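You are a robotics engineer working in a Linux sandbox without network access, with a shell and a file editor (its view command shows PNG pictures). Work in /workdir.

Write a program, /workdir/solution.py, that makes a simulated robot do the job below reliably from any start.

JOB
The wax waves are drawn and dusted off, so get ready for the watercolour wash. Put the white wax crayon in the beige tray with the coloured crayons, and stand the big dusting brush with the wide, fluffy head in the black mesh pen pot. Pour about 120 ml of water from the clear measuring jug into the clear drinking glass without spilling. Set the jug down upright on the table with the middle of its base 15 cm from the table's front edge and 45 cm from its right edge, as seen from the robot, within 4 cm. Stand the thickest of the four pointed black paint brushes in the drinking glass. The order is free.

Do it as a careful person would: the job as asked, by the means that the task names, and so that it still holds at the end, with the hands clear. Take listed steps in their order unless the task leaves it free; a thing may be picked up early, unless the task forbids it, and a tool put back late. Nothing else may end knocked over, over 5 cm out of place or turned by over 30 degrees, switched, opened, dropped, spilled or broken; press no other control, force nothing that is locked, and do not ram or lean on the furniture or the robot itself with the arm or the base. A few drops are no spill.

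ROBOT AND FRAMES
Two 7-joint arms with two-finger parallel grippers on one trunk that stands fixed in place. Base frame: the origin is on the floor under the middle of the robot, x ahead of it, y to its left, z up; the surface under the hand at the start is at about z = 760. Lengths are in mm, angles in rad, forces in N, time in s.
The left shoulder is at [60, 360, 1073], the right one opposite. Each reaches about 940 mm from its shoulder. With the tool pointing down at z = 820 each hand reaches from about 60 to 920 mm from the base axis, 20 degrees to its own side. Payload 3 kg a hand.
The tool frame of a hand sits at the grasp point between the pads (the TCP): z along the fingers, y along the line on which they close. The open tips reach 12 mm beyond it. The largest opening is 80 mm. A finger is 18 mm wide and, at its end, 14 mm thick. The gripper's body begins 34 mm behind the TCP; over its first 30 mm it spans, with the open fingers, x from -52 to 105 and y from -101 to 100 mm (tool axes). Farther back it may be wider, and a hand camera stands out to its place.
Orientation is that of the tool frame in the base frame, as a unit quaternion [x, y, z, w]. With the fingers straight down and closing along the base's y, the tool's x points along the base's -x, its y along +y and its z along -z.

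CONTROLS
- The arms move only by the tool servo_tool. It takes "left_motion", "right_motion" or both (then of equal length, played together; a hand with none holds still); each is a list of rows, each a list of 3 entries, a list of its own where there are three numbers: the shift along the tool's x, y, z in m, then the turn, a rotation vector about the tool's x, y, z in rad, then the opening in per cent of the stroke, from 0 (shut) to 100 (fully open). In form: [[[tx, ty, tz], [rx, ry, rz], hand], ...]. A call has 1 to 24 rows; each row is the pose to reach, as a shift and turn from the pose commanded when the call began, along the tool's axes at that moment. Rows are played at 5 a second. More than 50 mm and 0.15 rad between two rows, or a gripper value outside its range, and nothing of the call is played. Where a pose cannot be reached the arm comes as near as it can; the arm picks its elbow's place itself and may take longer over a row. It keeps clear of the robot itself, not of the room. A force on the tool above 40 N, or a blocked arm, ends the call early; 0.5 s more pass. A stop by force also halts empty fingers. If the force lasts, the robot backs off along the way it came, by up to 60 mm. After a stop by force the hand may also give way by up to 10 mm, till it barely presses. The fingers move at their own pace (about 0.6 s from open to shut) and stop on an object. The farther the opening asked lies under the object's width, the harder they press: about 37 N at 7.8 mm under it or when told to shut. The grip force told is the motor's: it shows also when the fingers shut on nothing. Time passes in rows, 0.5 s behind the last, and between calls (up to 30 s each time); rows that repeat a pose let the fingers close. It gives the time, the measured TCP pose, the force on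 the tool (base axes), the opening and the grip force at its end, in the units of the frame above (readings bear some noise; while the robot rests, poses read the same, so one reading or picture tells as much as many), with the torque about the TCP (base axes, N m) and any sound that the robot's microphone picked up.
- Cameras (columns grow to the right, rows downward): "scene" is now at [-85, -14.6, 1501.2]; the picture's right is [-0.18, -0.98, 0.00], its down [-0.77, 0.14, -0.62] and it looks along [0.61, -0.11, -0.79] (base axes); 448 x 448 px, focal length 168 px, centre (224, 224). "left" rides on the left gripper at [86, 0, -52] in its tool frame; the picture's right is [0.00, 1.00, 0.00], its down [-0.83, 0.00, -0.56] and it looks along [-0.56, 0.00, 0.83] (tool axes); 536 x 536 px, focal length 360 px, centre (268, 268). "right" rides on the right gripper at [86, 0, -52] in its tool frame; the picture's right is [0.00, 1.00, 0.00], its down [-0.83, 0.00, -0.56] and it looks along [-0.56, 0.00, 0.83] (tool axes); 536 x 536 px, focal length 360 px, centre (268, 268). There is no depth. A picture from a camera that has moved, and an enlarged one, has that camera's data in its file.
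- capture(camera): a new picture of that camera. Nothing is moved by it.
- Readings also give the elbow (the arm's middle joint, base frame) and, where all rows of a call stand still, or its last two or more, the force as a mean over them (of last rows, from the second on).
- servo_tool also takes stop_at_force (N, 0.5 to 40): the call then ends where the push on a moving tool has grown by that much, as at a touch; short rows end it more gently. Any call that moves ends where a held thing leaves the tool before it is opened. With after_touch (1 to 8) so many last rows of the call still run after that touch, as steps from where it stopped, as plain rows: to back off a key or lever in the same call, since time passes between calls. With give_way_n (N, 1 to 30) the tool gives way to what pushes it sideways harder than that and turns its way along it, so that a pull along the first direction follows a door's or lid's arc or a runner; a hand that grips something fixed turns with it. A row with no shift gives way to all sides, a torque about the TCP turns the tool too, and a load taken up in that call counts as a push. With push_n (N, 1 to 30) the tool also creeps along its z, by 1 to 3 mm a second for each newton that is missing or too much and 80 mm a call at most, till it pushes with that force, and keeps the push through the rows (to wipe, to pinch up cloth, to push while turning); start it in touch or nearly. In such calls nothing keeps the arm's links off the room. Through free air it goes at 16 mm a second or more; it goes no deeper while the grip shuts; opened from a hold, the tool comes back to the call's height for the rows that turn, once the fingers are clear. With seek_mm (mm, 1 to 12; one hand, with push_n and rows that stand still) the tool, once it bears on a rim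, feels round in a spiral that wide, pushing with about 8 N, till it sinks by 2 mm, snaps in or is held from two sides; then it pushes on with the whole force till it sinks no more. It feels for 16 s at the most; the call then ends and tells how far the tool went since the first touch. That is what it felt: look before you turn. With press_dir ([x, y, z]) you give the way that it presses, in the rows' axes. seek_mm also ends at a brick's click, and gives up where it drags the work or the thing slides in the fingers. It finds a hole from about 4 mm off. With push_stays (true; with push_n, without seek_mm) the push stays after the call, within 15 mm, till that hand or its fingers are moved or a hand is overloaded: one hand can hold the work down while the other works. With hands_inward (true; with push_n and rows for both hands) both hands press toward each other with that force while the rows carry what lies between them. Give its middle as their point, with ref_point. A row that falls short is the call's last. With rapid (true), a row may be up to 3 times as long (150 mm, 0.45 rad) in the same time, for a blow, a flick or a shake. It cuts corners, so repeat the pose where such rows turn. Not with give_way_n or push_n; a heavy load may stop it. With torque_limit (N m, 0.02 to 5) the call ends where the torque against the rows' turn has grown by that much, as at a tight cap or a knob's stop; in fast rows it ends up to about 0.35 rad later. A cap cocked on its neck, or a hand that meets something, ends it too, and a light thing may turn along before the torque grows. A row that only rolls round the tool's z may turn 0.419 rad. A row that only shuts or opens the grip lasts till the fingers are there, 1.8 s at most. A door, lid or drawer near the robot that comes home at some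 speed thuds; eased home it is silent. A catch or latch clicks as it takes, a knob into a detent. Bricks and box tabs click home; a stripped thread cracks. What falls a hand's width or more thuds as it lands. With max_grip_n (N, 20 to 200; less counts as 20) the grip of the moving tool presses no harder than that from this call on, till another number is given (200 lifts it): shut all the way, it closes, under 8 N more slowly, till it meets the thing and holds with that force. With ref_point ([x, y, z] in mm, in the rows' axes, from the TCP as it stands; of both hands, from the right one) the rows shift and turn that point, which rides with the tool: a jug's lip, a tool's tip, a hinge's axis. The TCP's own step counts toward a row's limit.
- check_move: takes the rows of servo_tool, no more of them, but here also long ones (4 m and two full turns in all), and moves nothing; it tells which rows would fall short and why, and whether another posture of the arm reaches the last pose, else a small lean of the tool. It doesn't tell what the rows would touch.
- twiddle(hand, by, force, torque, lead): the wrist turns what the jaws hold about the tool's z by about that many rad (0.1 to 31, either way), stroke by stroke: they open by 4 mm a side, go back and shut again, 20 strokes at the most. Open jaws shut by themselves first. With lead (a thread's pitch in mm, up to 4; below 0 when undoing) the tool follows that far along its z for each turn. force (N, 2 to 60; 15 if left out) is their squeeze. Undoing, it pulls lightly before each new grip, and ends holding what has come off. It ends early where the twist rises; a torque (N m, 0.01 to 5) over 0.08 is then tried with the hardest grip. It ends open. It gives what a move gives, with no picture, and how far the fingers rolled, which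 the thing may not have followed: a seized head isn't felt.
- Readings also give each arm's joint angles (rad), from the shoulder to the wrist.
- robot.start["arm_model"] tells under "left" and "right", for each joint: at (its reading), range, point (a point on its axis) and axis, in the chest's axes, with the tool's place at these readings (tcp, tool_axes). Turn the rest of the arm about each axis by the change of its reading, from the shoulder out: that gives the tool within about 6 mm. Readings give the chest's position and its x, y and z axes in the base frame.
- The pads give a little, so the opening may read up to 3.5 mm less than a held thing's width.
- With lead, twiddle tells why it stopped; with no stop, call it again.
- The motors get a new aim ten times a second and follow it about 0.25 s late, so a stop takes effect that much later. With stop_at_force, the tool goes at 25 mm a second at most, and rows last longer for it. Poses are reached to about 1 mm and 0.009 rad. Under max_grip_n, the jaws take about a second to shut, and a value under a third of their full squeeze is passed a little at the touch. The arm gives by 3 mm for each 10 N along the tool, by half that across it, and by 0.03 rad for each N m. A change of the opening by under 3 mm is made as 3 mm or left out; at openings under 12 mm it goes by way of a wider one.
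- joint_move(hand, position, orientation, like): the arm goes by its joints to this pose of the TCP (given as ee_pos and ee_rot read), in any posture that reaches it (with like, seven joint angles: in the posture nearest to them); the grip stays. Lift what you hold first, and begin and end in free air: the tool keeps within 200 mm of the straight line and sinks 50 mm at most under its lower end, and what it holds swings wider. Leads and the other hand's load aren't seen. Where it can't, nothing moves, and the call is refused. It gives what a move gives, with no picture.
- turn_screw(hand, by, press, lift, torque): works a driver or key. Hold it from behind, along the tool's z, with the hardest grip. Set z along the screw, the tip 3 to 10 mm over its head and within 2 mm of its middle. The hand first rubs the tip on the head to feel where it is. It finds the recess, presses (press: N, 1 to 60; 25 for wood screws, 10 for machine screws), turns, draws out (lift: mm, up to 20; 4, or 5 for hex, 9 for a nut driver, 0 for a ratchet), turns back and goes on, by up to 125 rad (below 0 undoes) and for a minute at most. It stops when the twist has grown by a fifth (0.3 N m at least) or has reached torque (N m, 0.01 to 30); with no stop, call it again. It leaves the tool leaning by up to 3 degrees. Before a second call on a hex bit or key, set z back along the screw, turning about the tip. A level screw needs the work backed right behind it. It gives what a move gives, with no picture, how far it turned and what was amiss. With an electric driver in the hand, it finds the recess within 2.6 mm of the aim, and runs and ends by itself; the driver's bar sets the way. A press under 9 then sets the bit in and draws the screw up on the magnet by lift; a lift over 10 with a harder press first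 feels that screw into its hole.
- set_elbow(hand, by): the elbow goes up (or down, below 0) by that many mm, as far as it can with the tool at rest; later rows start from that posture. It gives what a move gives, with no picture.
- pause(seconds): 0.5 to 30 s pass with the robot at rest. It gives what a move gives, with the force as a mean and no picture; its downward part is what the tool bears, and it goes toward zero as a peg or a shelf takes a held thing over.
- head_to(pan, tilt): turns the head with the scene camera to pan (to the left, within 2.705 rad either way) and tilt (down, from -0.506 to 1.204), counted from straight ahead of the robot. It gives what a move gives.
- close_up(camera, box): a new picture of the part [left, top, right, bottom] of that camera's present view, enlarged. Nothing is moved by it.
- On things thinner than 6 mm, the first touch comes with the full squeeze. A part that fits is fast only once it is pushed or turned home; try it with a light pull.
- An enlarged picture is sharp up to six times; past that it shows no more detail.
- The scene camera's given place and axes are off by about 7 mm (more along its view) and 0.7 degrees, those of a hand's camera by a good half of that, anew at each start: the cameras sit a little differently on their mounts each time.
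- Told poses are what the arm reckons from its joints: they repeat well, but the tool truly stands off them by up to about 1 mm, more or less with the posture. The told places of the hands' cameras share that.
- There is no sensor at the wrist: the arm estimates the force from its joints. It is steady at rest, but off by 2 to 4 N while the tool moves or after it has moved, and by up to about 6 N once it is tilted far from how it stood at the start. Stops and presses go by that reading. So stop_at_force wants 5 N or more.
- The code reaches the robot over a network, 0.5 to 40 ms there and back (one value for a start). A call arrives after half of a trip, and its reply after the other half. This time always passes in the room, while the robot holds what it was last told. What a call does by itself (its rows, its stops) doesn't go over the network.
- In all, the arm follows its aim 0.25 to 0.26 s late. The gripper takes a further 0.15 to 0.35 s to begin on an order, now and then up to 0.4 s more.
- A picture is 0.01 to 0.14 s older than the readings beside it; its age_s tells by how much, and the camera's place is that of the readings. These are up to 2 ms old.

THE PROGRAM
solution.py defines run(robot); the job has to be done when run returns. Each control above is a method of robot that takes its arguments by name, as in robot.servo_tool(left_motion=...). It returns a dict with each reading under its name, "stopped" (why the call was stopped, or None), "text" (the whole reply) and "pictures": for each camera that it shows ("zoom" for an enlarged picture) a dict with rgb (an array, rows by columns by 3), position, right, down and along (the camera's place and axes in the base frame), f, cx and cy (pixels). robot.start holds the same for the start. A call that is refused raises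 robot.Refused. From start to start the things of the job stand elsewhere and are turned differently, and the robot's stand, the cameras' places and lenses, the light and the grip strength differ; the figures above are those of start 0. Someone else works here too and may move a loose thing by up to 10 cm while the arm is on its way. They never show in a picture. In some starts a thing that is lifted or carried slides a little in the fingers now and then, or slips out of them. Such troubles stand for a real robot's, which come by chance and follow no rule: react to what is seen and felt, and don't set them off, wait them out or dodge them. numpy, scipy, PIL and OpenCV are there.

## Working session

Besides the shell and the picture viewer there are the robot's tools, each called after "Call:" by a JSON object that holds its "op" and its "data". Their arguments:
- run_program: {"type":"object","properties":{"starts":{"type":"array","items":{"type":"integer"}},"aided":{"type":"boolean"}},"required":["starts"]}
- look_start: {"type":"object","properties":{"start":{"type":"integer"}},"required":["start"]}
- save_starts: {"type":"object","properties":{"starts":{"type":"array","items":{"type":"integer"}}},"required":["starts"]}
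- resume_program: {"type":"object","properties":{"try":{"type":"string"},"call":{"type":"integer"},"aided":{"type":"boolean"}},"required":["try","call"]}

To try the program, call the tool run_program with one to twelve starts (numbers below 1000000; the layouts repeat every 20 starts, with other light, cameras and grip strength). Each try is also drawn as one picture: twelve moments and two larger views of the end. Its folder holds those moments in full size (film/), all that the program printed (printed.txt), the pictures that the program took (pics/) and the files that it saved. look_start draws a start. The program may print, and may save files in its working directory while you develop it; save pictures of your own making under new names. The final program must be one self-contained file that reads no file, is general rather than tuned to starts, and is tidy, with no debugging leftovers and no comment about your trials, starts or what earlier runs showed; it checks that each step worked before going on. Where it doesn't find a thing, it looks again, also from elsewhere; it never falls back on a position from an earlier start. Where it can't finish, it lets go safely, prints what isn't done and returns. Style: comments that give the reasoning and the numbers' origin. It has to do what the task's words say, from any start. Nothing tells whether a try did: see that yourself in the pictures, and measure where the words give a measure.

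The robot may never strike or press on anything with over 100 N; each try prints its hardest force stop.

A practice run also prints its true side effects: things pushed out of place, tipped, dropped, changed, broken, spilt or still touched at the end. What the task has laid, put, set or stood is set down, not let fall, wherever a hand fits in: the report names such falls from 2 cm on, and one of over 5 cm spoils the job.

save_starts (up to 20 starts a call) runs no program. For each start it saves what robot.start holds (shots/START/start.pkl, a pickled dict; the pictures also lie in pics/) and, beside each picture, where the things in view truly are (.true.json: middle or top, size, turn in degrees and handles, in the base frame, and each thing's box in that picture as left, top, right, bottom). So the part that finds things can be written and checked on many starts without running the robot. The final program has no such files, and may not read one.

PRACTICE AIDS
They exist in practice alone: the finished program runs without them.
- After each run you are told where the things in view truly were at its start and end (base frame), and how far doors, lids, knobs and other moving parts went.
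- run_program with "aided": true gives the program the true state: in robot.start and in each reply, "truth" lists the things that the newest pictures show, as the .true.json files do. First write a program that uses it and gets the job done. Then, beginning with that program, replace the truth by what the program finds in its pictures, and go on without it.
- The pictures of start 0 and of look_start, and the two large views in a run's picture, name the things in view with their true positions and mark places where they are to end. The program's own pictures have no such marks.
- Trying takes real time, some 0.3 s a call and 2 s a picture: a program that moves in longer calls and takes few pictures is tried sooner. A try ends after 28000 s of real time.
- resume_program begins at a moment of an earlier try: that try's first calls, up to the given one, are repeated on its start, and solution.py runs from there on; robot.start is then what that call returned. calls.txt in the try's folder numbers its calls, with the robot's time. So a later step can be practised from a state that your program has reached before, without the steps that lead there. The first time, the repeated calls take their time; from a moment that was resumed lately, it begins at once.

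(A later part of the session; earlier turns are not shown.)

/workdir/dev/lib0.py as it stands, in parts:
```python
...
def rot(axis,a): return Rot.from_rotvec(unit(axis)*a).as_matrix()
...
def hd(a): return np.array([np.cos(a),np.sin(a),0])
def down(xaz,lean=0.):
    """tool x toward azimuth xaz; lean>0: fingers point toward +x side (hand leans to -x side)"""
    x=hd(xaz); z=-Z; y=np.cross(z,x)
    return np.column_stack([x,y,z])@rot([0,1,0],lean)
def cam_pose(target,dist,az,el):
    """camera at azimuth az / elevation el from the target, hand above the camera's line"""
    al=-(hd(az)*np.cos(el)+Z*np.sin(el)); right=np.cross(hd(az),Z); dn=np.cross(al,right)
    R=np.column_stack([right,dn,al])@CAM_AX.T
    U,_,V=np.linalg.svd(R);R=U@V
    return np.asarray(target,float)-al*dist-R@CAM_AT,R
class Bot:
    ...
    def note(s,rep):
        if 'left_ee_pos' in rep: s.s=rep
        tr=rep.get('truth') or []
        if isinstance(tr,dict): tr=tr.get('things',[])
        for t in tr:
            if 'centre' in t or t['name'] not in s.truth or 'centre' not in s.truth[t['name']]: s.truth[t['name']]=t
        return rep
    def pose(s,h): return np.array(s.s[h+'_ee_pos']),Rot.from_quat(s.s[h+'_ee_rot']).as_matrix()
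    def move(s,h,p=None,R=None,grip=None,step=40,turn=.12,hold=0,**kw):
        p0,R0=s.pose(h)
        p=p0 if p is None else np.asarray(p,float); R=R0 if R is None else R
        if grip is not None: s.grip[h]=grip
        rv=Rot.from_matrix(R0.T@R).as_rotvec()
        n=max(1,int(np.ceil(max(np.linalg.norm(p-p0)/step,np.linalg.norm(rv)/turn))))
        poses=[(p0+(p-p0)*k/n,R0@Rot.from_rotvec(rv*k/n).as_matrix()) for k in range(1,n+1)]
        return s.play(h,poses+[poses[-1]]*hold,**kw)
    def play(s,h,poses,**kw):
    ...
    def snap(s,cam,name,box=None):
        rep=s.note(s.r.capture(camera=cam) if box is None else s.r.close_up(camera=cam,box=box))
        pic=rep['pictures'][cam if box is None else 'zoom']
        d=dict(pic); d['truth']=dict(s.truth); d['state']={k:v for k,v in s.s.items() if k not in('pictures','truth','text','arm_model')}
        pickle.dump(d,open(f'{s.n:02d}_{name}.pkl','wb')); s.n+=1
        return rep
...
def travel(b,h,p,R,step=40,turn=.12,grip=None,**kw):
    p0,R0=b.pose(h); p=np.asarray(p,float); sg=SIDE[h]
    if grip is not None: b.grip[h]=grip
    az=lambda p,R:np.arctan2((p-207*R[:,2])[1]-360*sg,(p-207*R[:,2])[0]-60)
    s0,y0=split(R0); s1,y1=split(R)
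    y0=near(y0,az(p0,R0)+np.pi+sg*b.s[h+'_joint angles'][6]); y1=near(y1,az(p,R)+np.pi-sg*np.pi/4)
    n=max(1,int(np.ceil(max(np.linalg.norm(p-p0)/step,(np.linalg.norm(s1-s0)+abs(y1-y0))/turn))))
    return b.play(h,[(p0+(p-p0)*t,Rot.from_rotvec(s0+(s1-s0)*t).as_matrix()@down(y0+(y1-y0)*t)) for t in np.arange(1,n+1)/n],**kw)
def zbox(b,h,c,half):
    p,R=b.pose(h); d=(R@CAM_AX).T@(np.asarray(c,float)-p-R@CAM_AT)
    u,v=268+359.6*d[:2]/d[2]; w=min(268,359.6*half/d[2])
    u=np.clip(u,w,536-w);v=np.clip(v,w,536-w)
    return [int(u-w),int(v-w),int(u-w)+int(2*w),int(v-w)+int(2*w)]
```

View /tmp/m.png

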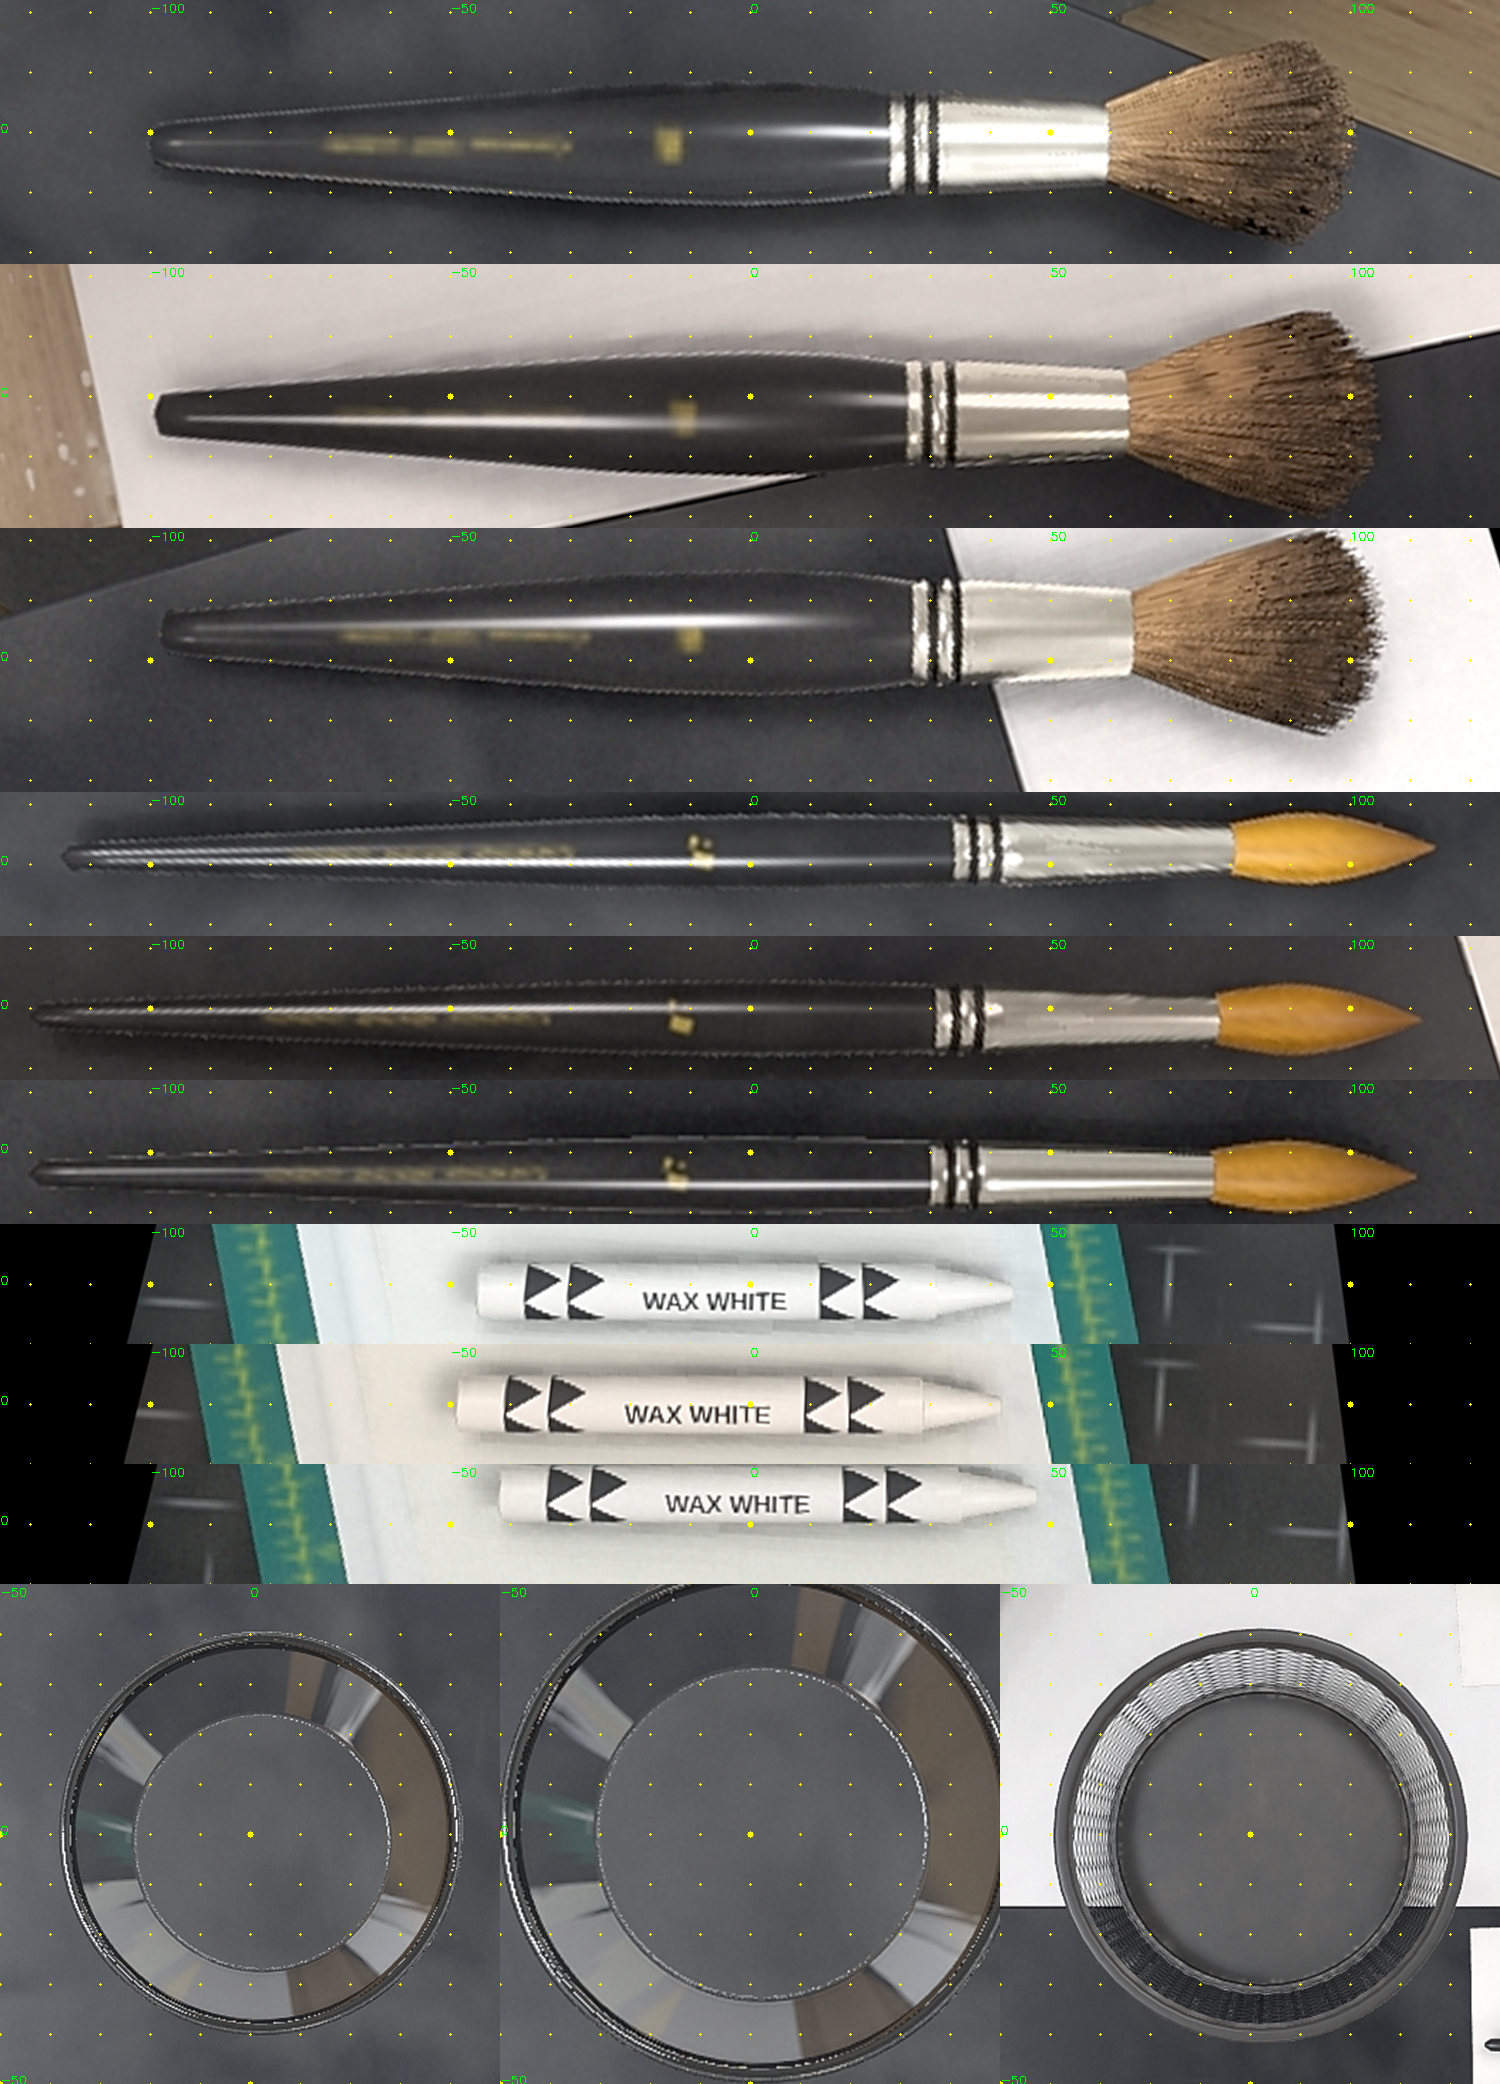

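```bash
cd /workdir
cat > dev/e6.py <<'E'
def run(robot):
    b=Bot(robot); D=np.radians; h='left'
    def T(n):
        t=b.truth[n]; return t['centre'],t.get('yaw'),t.get('tilt'),t.get('foot_top_z'),b.s[h+'_opening'],b.s[h+'_finger_force']
    def xy(n):
        t=b.truth[n]; c=np.array(t.get('centre',t.get('top'))); c[2]=760; return c
    travel(b,'right',[400,-330,1080],down(D(270)))
    for name,cup,s,low,floor,rim,tag in (('white wax crayon',None,0,44,0,0,'c'),('thick paint brush','brush glass',-20,113,12,92,'p'),('soft dusting brush','pen pot',38,-99,4,98,'d')):
        al=D(25) if cup else 0
        for att in range(3):
            for d in (100,60):
                t=b.truth[name]; a=D(t['yaw']); c=np.array(t['centre'])
                R=down(a if low>0 else a+np.pi,al); g=c+hd(a)*s+Z*(s*.05 if tag=='d' else 0)
                zt=max(g[2]+2,(761 if cup else 764.7)+12*np.cos(al)+9*np.sin(al)); p=g-R[:,2]*(zt-g[2])/np.cos(al)
                travel(b,h,p+Z*d,R,grip=60)
            b.snap(h,tag+'pre')
            b.move(h,p+Z*10,R,step=20); b.move(h,p,R,step=4,stop_at_force=8); b.move(h,grip=0,hold=5); print('shut',T(name),b.pose(h)[0]-p)
            b.move(h,p+Z*40,R,step=10); print('lift',T(name))
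            if b.s[h+'_opening']>3: break
        b.snap(h,tag+'held')
        if not cup:
            b.move(h,p+Z*130,R)
            a2=D(b.truth['crayon tray']['yaw']); q=xy('crayon tray')+hd(a2)*29+Z*(zt-762); R2=down(a2+D(55))
            travel(b,h,q+Z*130,R2); b.snap(h,'cabove'); b.move(h,q+Z*12,R2); print(T(name)); b.move(h,q,R2,step=3,stop_at_force=8); b.move(h,grip=25,hold=4); b.move(h,q+Z*200,R2); print('end',T(name)); b.snap(h,'cdone')
            continue
        b.move(h,p+Z*260,R)
        e=D(24); up=-hd(a)*np.sign(low); Rs=np.column_stack([up,np.cross(Z,up),Z]); gp=Rs.T@(p-(c+hd(a)*low-Z*(5 if tag=='d' else 0))); gR=Rs.T@R
        Rf=rot(Z,D(-30 if tag=='p' else 20))@rot([0,1,0],e-np.pi/2)
        foot=lambda z:xy(cup)+Z*z
        travel(b,h,foot(rim+40)+Rf@gp,Rf@gR); print('above',T(name),foot(rim+40)+Rf[:,0]*abs(low))
        b.move(h,foot(rim+20)+Rf@gp,Rf@gR)
        b.snap(h,tag+'above'); b.snap('right',tag+'aboveR',zbox(b,'right',foot(150),190)); b.snap('scene',tag+'aboveS',[120,120,280,280])
        b.move(h,foot(floor+15)+Rf@gp-Rf[:,0]*[5,5,0],Rf@gR,step=15); b.move(h,foot(floor-4)+Rf@gp-Rf[:,0]*[5,5,0],Rf@gR,step=2,stop_at_force=5); print('in',T(name),b.pose(h)[0]-foot(floor)-Rf@gp)
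        b.move(h,grip=45,hold=6); print('open',T(name))
        p,R=b.pose(h); b.move(h,p-R[:,2]*60,step=15); b.move(h,p-R[:,2]*90+Z*110); b.note(robot.pause(seconds=8)); print('end',T(name),T(cup)[:3]); b.snap(h,tag+'done')
        b.snap('right',tag+'doneR',zbox(b,'right',foot(150),190))
E
cat dev/lib0.py dev/e6.py > solution.py
```

```text
(no output)
```

Call:
{"op": "run_program", "data": {"starts": [9,19,13], "aided": true}}

```text
start 9: the program ran to its end; ended at 98 s after 61 calls; force stops 0; side effects: none; picture: runs/009_start9/film.png
truly, at the start (base frame, mm): white wax crayon middle [736.0, 155.0, 768.0], turned 93.0 degrees; crayon tray top [415.0, 419.0, 762.0], turned 87.0 degrees; soft dusting brush middle [330.0, 180.0, 770.0], turned -90.0 degrees; pen pot top [531.0, 349.0, 764.0], turned 96.0 degrees; measuring jug middle [488.0, -207.0, 832.0], turned 44.0 degrees; brush glass middle [411.0, 65.0, 806.0], turned 18.0 degrees; front of the craft table top [405.0, 100.0, 760.0], turned -90.0 degrees; thick paint brush middle [552.0, 49.0, 766.0], turned 81.0 degrees; pen pot middle [531.0, 349.0, 809.0], turned 96.0 degrees; mixing flap middle [618.0, -71.0, 771.0], turned to 180.0 degrees (shut 0.0, open 180.0); pink paint pan middle [661.0, -95.0, 766.0], turned -101.0 degrees; dark indigo paint pan middle [658.0, -111.0, 766.0], turned -101.0 degrees; orange pan of yellow paint middle [665.0, -73.0, 766.0], turned -101.0 degrees; brown paint pan middle [655.0, -127.0, 766.0], turned -101.0 degrees; dark violet paint pan middle [669.0, -54.0, 766.0], turned -101.0 degrees; crimson paint pan middle [673.0, -33.0, 766.0], turned -101.0 degrees
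truly, at the end (base frame, mm): white wax crayon middle [417.0, 448.0, 766.0], turned 142.0 degrees; crayon tray top [415.0, 419.0, 762.0], turned 87.0 degrees; soft dusting brush middle [579.0, 367.0, 849.0], turned 20.0 degrees; pen pot top [559.0, 360.0, 764.0], turned 95.0 degrees; measuring jug middle [488.0, -207.0, 832.0], turned 44.0 degrees; brush glass middle [413.0, 48.0, 806.0], turned 19.0 degrees; front of the craft table top [405.0, 100.0, 760.0], turned -90.0 degrees; thick paint brush middle [448.0, 36.0, 862.0], turned 155.0 degrees; brush glass top [413.0, 48.0, 772.0], turned 19.0 degrees; pen pot middle [559.0, 360.0, 809.0], turned 95.0 degrees; yellow wax crayon middle [412.0, 355.0, 766.0], turned 177.0 degrees; orange wax crayon middle [413.0, 366.0, 766.0], turned 178.0 degrees; red wax crayon middle [413.0, 378.0, 766.0], turned 177.0 degrees; blue wax crayon middle [414.0, 389.0, 766.0], turned 178.0 degrees; green wax crayon middle [414.0, 401.0, 766.0], turned 177.0 degrees; crayon tray middle [415.0, 419.0, 769.0], turned 87.0 degrees
truly, parts that move: mixing flap turns from 0 (shut) to 180 (open) degrees: 180 at the start, 180 to 180 on the way, 180 at the end; pan clip slides from 0 (shut) to 1 (open) mm: -0.1 at the start, -0.1 to -0.1 on the way, -0.1 at the end
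STOP stopped in row 3 (left hand): the force on the tool changed by as much as was asked; the commanded pose now lies on the row's line, as far along as the tool got
shut ([736.0, 155.0, 769.0], 93.0, 7, [764.0, 773.0], 7.2, 34.0) [-0.2  0.2 -0.1]
lift ([736.0, 154.0, 808.0], 93.0, 1, [804.0, 813.0], 7.2, 34.2)
([417.0, 447.0, 779.0], 142.0, 1, [775.0, 783.0], 7.2, 34.3)
end ([417.0, 448.0, 766.0], 142.0, 0, [762.0, 770.0], 20.3, 0.0)
shut ([552.0, 49.0, 766.0], 81.0, 0, [760.0, 772.0], 9.9, 34.2) [ 0.13475814  0.61171003 -0.4792578 ]
lift ([552.0, 49.0, 807.0], 81.0, 0, [801.0, 813.0], 9.9, 34.1)
above ([451.0, 43.0, 995.0], 149.0, 67, [889.0, 1101.0], 9.9, 34.8) [450.80360201  42.01937967 995.23063671]
STOP stopped in row 10 (left hand): the force on the tool changed by as much as was asked; the commanded pose now lies on the row's line, as far along as the tool got
in ([450.0, 43.0, 877.0], 150.0, 66, [771.0, 982.0], 9.9, 34.2) [-2.98056665  2.54467113  1.33824689]
open ([444.0, 45.0, 861.0], 149.0, 54, [768.0, 955.0], 35.7, 0.1)
end ([444.0, 45.0, 861.0], 149.0, 54, [768.0, 955.0], 35.7, 0.1) ([413.0, 63.0, 806.0], 20.0, 0)
STOP stopped in row 2 (left hand): the force on the tool changed by as much as was asked; the commanded pose now lies on the row's line, as far along as the tool got
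shut ([331.0, 180.0, 770.0], -90.0, 3, [748.0, 792.0], 13.1, 33.8) [ 0.7        -0.83770315 11.4207422 ]
lift ([330.0, 182.0, 800.0], -90.0, 3, [779.0, 820.0], 13.1, 34.3)
above ([573.0, 365.0, 985.0], 20.0, 69, [887.0, 1083.0], 13.1, 34.2) [568.83853479 362.77210037 988.44100031]
in ([579.0, 367.0, 850.0], 20.0, 58, [758.0, 943.0], 13.1, 33.9) [-16.26835035  -6.26677375  -3.90931145]
open ([579.0, 367.0, 849.0], 20.0, 57, [757.0, 942.0], 36.1, 0.0)
end ([579.0, 367.0, 849.0], 20.0, 57, [757.0, 942.0], 36.1, 0.0) ([559.0, 360.0, 809.0], 95.0, 0)

start 19: the program ran to its end; ended at 98 s after 61 calls; force stops 0; side effects: none; picture: runs/009_start19/film.png
truly, at the start (base frame, mm): white wax crayon middle [786.0, 105.0, 768.0], turned 93.0 degrees; crayon tray top [496.0, 224.0, 762.0], turned -65.0 degrees; soft dusting brush middle [356.0, 186.0, 770.0], turned -84.0 degrees; pen pot top [578.0, 380.0, 764.0], turned 104.0 degrees; measuring jug middle [410.0, -315.0, 832.0], turned -61.0 degrees; brush glass middle [472.0, 51.0, 806.0], turned -135.0 degrees; front of the craft table top [455.0, 50.0, 760.0], turned -90.0 degrees; thick paint brush middle [641.0, 19.0, 766.0], turned 91.0 degrees; green wax crayon middle [488.0, 240.0, 766.0], turned 25.0 degrees; blue wax crayon middle [484.0, 251.0, 766.0], turned 26.0 degrees; red wax crayon middle [479.0, 261.0, 766.0], turned 25.0 degrees; orange wax crayon middle [474.0, 272.0, 766.0], turned 26.0 degrees; crayon tray middle [496.0, 224.0, 769.0], turned -65.0 degrees; yellow wax crayon middle [469.0, 282.0, 766.0], turned 25.0 degrees; pen pot middle [578.0, 380.0, 809.0], turned 104.0 degrees; mixing flap middle [668.0, -121.0, 771.0], turned to 180.0 degrees (shut 0.0, open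 180.0)
truly, at the end (base frame, mm): crayon tray top [496.0, 224.0, 762.0], turned -65.0 degrees; soft dusting brush middle [606.0, 389.0, 849.0], turned 21.0 degrees; pen pot top [586.0, 383.0, 764.0], turned 108.0 degrees; measuring jug middle [410.0, -315.0, 832.0], turned -61.0 degrees; brush glass middle [473.0, 50.0, 806.0], turned -133.0 degrees; front of the craft table top [455.0, 50.0, 760.0], turned -90.0 degrees; thick paint brush middle [505.0, 31.0, 861.0], turned 150.0 degrees; brush glass top [473.0, 50.0, 772.0], turned -133.0 degrees; pen pot middle [586.0, 383.0, 809.0], turned 108.0 degrees; yellow wax crayon middle [469.0, 282.0, 766.0], turned 25.0 degrees; orange wax crayon middle [474.0, 272.0, 766.0], turned 26.0 degrees; red wax crayon middle [479.0, 261.0, 766.0], turned 25.0 degrees; blue wax crayon middle [484.0, 251.0, 766.0], turned 26.0 degrees; green wax crayon middle [488.0, 240.0, 766.0], turned 25.0 degrees; practice card middle [710.0, 440.0, 760.0], turned -86.0 degrees; crayon tray middle [496.0, 224.0, 769.0], turned -65.0 degrees
truly, parts that move: mixing flap turns from 0 (shut) to 180 (open) degrees: 180 at the start, 180 to 180 on the way, 180 at the end; pan clip slides from 0 (shut) to 1 (open) mm: -0.1 at the start, -0.1 to -0.1 on the way, -0.1 at the end
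shut ([785.0, 105.0, 768.0], 93.0, 16, [763.0, 773.0], 7.5, 22.8) [-0.3 -1.  -0.4]
lift ([785.0, 106.0, 808.0], 93.0, 16, [803.0, 813.0], 7.5, 23.7)
([509.0, 196.0, 780.0], -10.0, 15, [774.0, 785.0], 7.5, 22.3)
end ([509.0, 196.0, 766.0], -10.0, 32, [761.0, 772.0], 19.5, 0.1)
shut ([641.0, 19.0, 766.0], 91.0, 0, [759.0, 772.0], 9.9, 23.2) [0.17218022 0.10977851 0.2207422 ]
lift ([641.0, 19.0, 806.0], 91.0, 0, [799.0, 812.0], 9.9, 22.8)
above ([512.0, 28.0, 993.0], 149.0, 67, [886.0, 1099.0], 9.8, 22.9) [511.80360201  28.01937967 995.23063671]
STOP stopped in row 8 (left hand): the force on the tool changed by as much as was asked; the commanded pose now lies on the row's line, as far along as the tool got
in ([509.0, 29.0, 877.0], 150.0, 66, [772.0, 982.0], 9.8, 23.1) [-3.48056665  1.94467113  3.03824689]
open ([505.0, 31.0, 861.0], 150.0, 52, [769.0, 954.0], 35.9, 0.0)
end ([505.0, 31.0, 861.0], 150.0, 52, [769.0, 954.0], 35.9, 0.0) ([473.0, 50.0, 806.0], -133.0, 0)
shut ([355.0, 186.0, 770.0], -84.0, 3, [749.0, 792.0], 14.4, 22.6) [-0.45629179  0.14447483 -0.3792578 ]
lift ([356.0, 186.0, 811.0], -84.0, 3, [789.0, 832.0], 14.4, 23.0)
above ([611.0, 390.0, 990.0], 21.0, 69, [892.0, 1089.0], 14.4, 22.8) [615.83853479 393.77210037 988.44100031]
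STOP stopped in row 10 (left hand): the force on the tool changed by as much as was asked; the commanded pose now lies on the row's line, as far along as the tool got
in ([610.0, 391.0, 858.0], 21.0, 67, [760.0, 955.0], 14.4, 23.0) [-7.76835035 -3.46677375  0.29068855]
open ([606.0, 389.0, 849.0], 21.0, 57, [757.0, 942.0], 36.4, 0.1)
end ([606.0, 389.0, 849.0], 21.0, 57, [757.0, 942.0], 36.4, 0.0) ([586.0, 383.0, 809.0], 108.0, 0)

start 13: the program ran to its end; ended at 106 s after 62 calls; force stops 0; side effects: none; picture: runs/009_start13/film.png
truly, at the start (base frame, mm): white wax crayon middle [736.0, 105.0, 768.0], turned 93.0 degrees; crayon tray top [466.0, 173.0, 762.0], turned -73.0 degrees; soft dusting brush middle [301.0, 0.0, 770.0], turned -92.0 degrees; pen pot top [529.0, 367.0, 764.0], turned -15.0 degrees; measuring jug middle [368.0, -256.0, 832.0], turned 30.0 degrees; brush glass middle [445.0, -42.0, 806.0], turned -22.0 degrees; front of the craft table top [405.0, 50.0, 760.0], turned -90.0 degrees; thick paint brush middle [581.0, 114.0, 766.0], turned -89.0 degrees; pen pot middle [529.0, 367.0, 809.0], turned -15.0 degrees; yellow wax crayon middle [448.0, 234.0, 766.0], turned 17.0 degrees; orange wax crayon middle [451.0, 223.0, 766.0], turned 18.0 degrees; red wax crayon middle [454.0, 212.0, 766.0], turned 17.0 degrees; blue wax crayon middle [458.0, 201.0, 766.0], turned 18.0 degrees; green wax crayon middle [461.0, 190.0, 766.0], turned 17.0 degrees; crayon tray middle [466.0, 173.0, 769.0], turned -73.0 degrees; fine paint brush middle [672.0, 273.0, 763.0], turned 4.0 degrees
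truly, at the end (base frame, mm): white wax crayon middle [475.0, 145.0, 766.0], turned -18.0 degrees; crayon tray top [466.0, 173.0, 762.0], turned -73.0 degrees; soft dusting brush middle [556.0, 375.0, 849.0], turned 20.0 degrees; pen pot top [536.0, 369.0, 764.0], turned -13.0 degrees; measuring jug middle [368.0, -256.0, 832.0], turned 30.0 degrees; brush glass middle [447.0, -43.0, 806.0], turned -22.0 degrees; front of the craft table top [405.0, 50.0, 760.0], turned -90.0 degrees; thick paint brush middle [479.0, -60.0, 862.0], turned 150.0 degrees; pen pot middle [536.0, 369.0, 809.0], turned -13.0 degrees; yellow wax crayon middle [448.0, 234.0, 766.0], turned 17.0 degrees; orange wax crayon middle [451.0, 223.0, 766.0], turned 18.0 degrees; red wax crayon middle [454.0, 212.0, 766.0], turned 17.0 degrees; practice card middle [660.0, 440.0, 760.0], turned -86.0 degrees; blue wax crayon middle [458.0, 201.0, 766.0], turned 18.0 degrees; fine paint brush middle [672.0, 273.0, 763.0], turned 4.0 degrees; green wax crayon middle [461.0, 190.0, 766.0], turned 17.0 degrees
truly, parts that move: mixing flap turns from 0 (shut) to 180 (open) degrees: 180 at the start, 180 to 180 on the way, 180 at the end
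shut ([736.0, 104.0, 768.0], 92.0, 0, [764.0, 773.0], 7.6, 23.0) [-0.1 -0.9  0.8]
lift ([736.0, 106.0, 808.0], 93.0, 1, [803.0, 813.0], 7.6, 23.1)
([475.0, 142.0, 779.0], -18.0, 1, [774.0, 784.0], 7.6, 22.9)
end ([475.0, 145.0, 766.0], -18.0, 0, [762.0, 770.0], 20.4, 0.0)
shut ([582.0, 114.0, 766.0], -89.0, 0, [760.0, 772.0], 9.8, 22.9) [0.82781978 0.19022149 0.4207422 ]
lift ([581.0, 113.0, 804.0], -89.0, 0, [798.0, 811.0], 9.8, 22.9)
above ([485.0, -66.0, 994.0], 151.0, 66, [889.0, 1100.0], 9.8, 22.7) [484.80360201 -64.98062033 995.23063671]
STOP stopped in row 10 (left hand): the force on the tool changed by as much as was asked; the commanded pose now lies on the row's line, as far along as the tool got
in ([482.0, -64.0, 876.0], 150.0, 65, [771.0, 981.0], 9.8, 22.4) [-3.98056665  2.54467113  1.33824689]
open ([479.0, -60.0, 862.0], 150.0, 53, [769.0, 955.0], 35.8, 0.0)
end ([479.0, -60.0, 862.0], 150.0, 53, [769.0, 955.0], 35.8, 0.1) ([447.0, -43.0, 806.0], -22.0, 0)
shut ([301.0, 0.0, 770.0], -92.0, 3, [749.0, 792.0], 14.4, 23.2) [-0.41231585  0.13807474 -0.0792578 ]
lift ([302.0, 4.0, 809.0], -92.0, 4, [787.0, 832.0], 14.0, 22.6)
SHORT left (np.float64(3.1563886211528653), np.float64(0.005154444255069592)) t: 85.4
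left_ee_pos: [575.0, 381.1, 1030.5]
left_ee_rot: [-0.162, 0.922, 0.063, 0.346]
left_ft_force: [1.2, 0.8, -0.3]
left_wrist_torque: [-0.07, 0.0, -0.08]
left_opening: 13.8
left_finger_force: 22.9
left_joint angles: [-0.271, -0.178, 0.12, 2.566, -1.203, 0.124, 1.361]
left_elbow: [86.1, 357.0, 13
above ([563.0, 376.0, 983.0], 19.0, 70, [885.0, 1082.0], 13.8, 22.9) [566.83853479 380.77210037 988.44100031]
STOP stopped in row 10 (left hand): the force on the tool changed by as much as was asked; the commanded pose now lies on the row's line, as far along as the tool got
in ([556.0, 375.0, 849.0], 20.0, 57, [757.0, 941.0], 13.6, 23.4) [-4.36835035 -2.66677375 -2.40931145]
open ([556.0, 375.0, 849.0], 20.0, 57, [757.0, 941.0], 35.6, 0.0)
end ([556.0, 375.0, 849.0], 20.0, 57, [757.0, 941.0], 35.6, 0.0) ([536.0, 369.0, 809.0], -13.0, 0)
```

```bash
cd /workdir
cat > dev/e7.py <<'E'
def run(robot):
    b=Bot(robot); D=np.radians
    def J():
        j=b.truth['measuring jug']; return (j['centre'],j['yaw'],j['tilt'],b.s['right_opening'],b.s['right_finger_force'],b.s['right_ft_force'][2])
    travel(b,'left',[450,400,1100],down(np.pi))
    for att in range(3):
        for d in (100,60):
            j=b.truth['measuring jug']; a=D(j['yaw']); c=np.array(j['centre'])-14.5*hd(a); c[2]=760
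            R=down(a-D(90)); p=c+hd(a)*79+Z*116
            travel(b,'right',p+Z*d,R,grip=100)
        b.snap('right','pre0')
        b.move('right',p,R,step=5,stop_at_force=8)
        b.move('right',grip=0,hold=5); print(' shut',J(),b.pose('right')[0]-p); b.snap('right','shut')
        Rj=rot(Z,a); gp=Rj.T@(p-c); gR=Rj.T@R
        b.move('right',p+Z*45,R,step=8); print(' lift',J()); b.snap('right','held')
        if b.s['right_opening']>10: break
    b.move('right',p+Z*100,R,step=15)
    g=np.array(b.truth['brush glass']['centre']); g[2]=760
    travel(b,'left',*cam_pose(g+Z*110,380,D(95),D(22)))
    g=np.array(b.truth['brush glass']['centre']); g[2]=760
    A=D(-40); lip=np.array([-72,0,145.])
    def pose(t):
        Rj=rot(Z,A)@rot([0,1,0],-D(t))
        low=(Rj@(np.array([-51,0,0])-lip))[2]
        L=g+hd(A)*np.interp(t,[0,30,55],[55,35,6])+Z*max(92+np.interp(t,[40,55,70],[45,36,20]),np.interp(t,[0,50],[100,40])-low)
        o=L-Rj@lip
        return o+Rj@gp,Rj@gR
    travel(b,'right',*pose(0),step=15,turn=.06); print(' there',J())
    g=np.array(b.truth['brush glass']['centre']); g[2]=760
    b.play('right',[pose(t) for t in range(2,57,2)])
    b.snap('left','w056',zbox(b,'left',g+Z*115,140))
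    t0=56; T=time.time()
    for t in [59,61,63,64,65,66,67,68,69,70,71,72,73]:
        b.play('right',[pose(x) for x in np.linspace(t0,t,4)[1:]]+[pose(t)]*8); t0=t
        b.snap('left',f'w{t:03d}',zbox(b,'left',g+Z*115,140))
        if t in (59,66,73): print(t,J(),round(time.time()-T))
    b.note(robot.pause(seconds=4)); b.snap('left',f'x{t:03d}',zbox(b,'left',g+Z*115,140))
    print(b.s['right_joint angles'],b.s['left_joint angles'])
    b.snap('left','full');b.snap('right','own')
    b.play('right',[pose(t) for t in range(72,-1,-3)])
    b.snap('left','end',zbox(b,'left',g+Z*115,140)); b.snap('left','endz',zbox(b,'left',g+Z*50,70))
    f=np.array(b.truth['front of the craft table']['top']); goal=f+[15,-300,0]
    Rj=rot(Z,A)
    travel(b,'right',goal+Rj@gp+Z*100,Rj@gR,step=15)
    b.move('right',goal+Rj@gp+Z*10,Rj@gR,step=15)
    b.move('right',goal+Rj@gp-Z*5,Rj@gR,step=3,stop_at_force=6); print(J(),b.pose('right')[0])
    b.move('right',grip=100,hold=4); p,R=b.pose('right'); b.move('right',p-R[:,2]*60); b.snap('right','after')
E
cat dev/lib0.py dev/e7.py > solution.py
```

```text
(no output)
```

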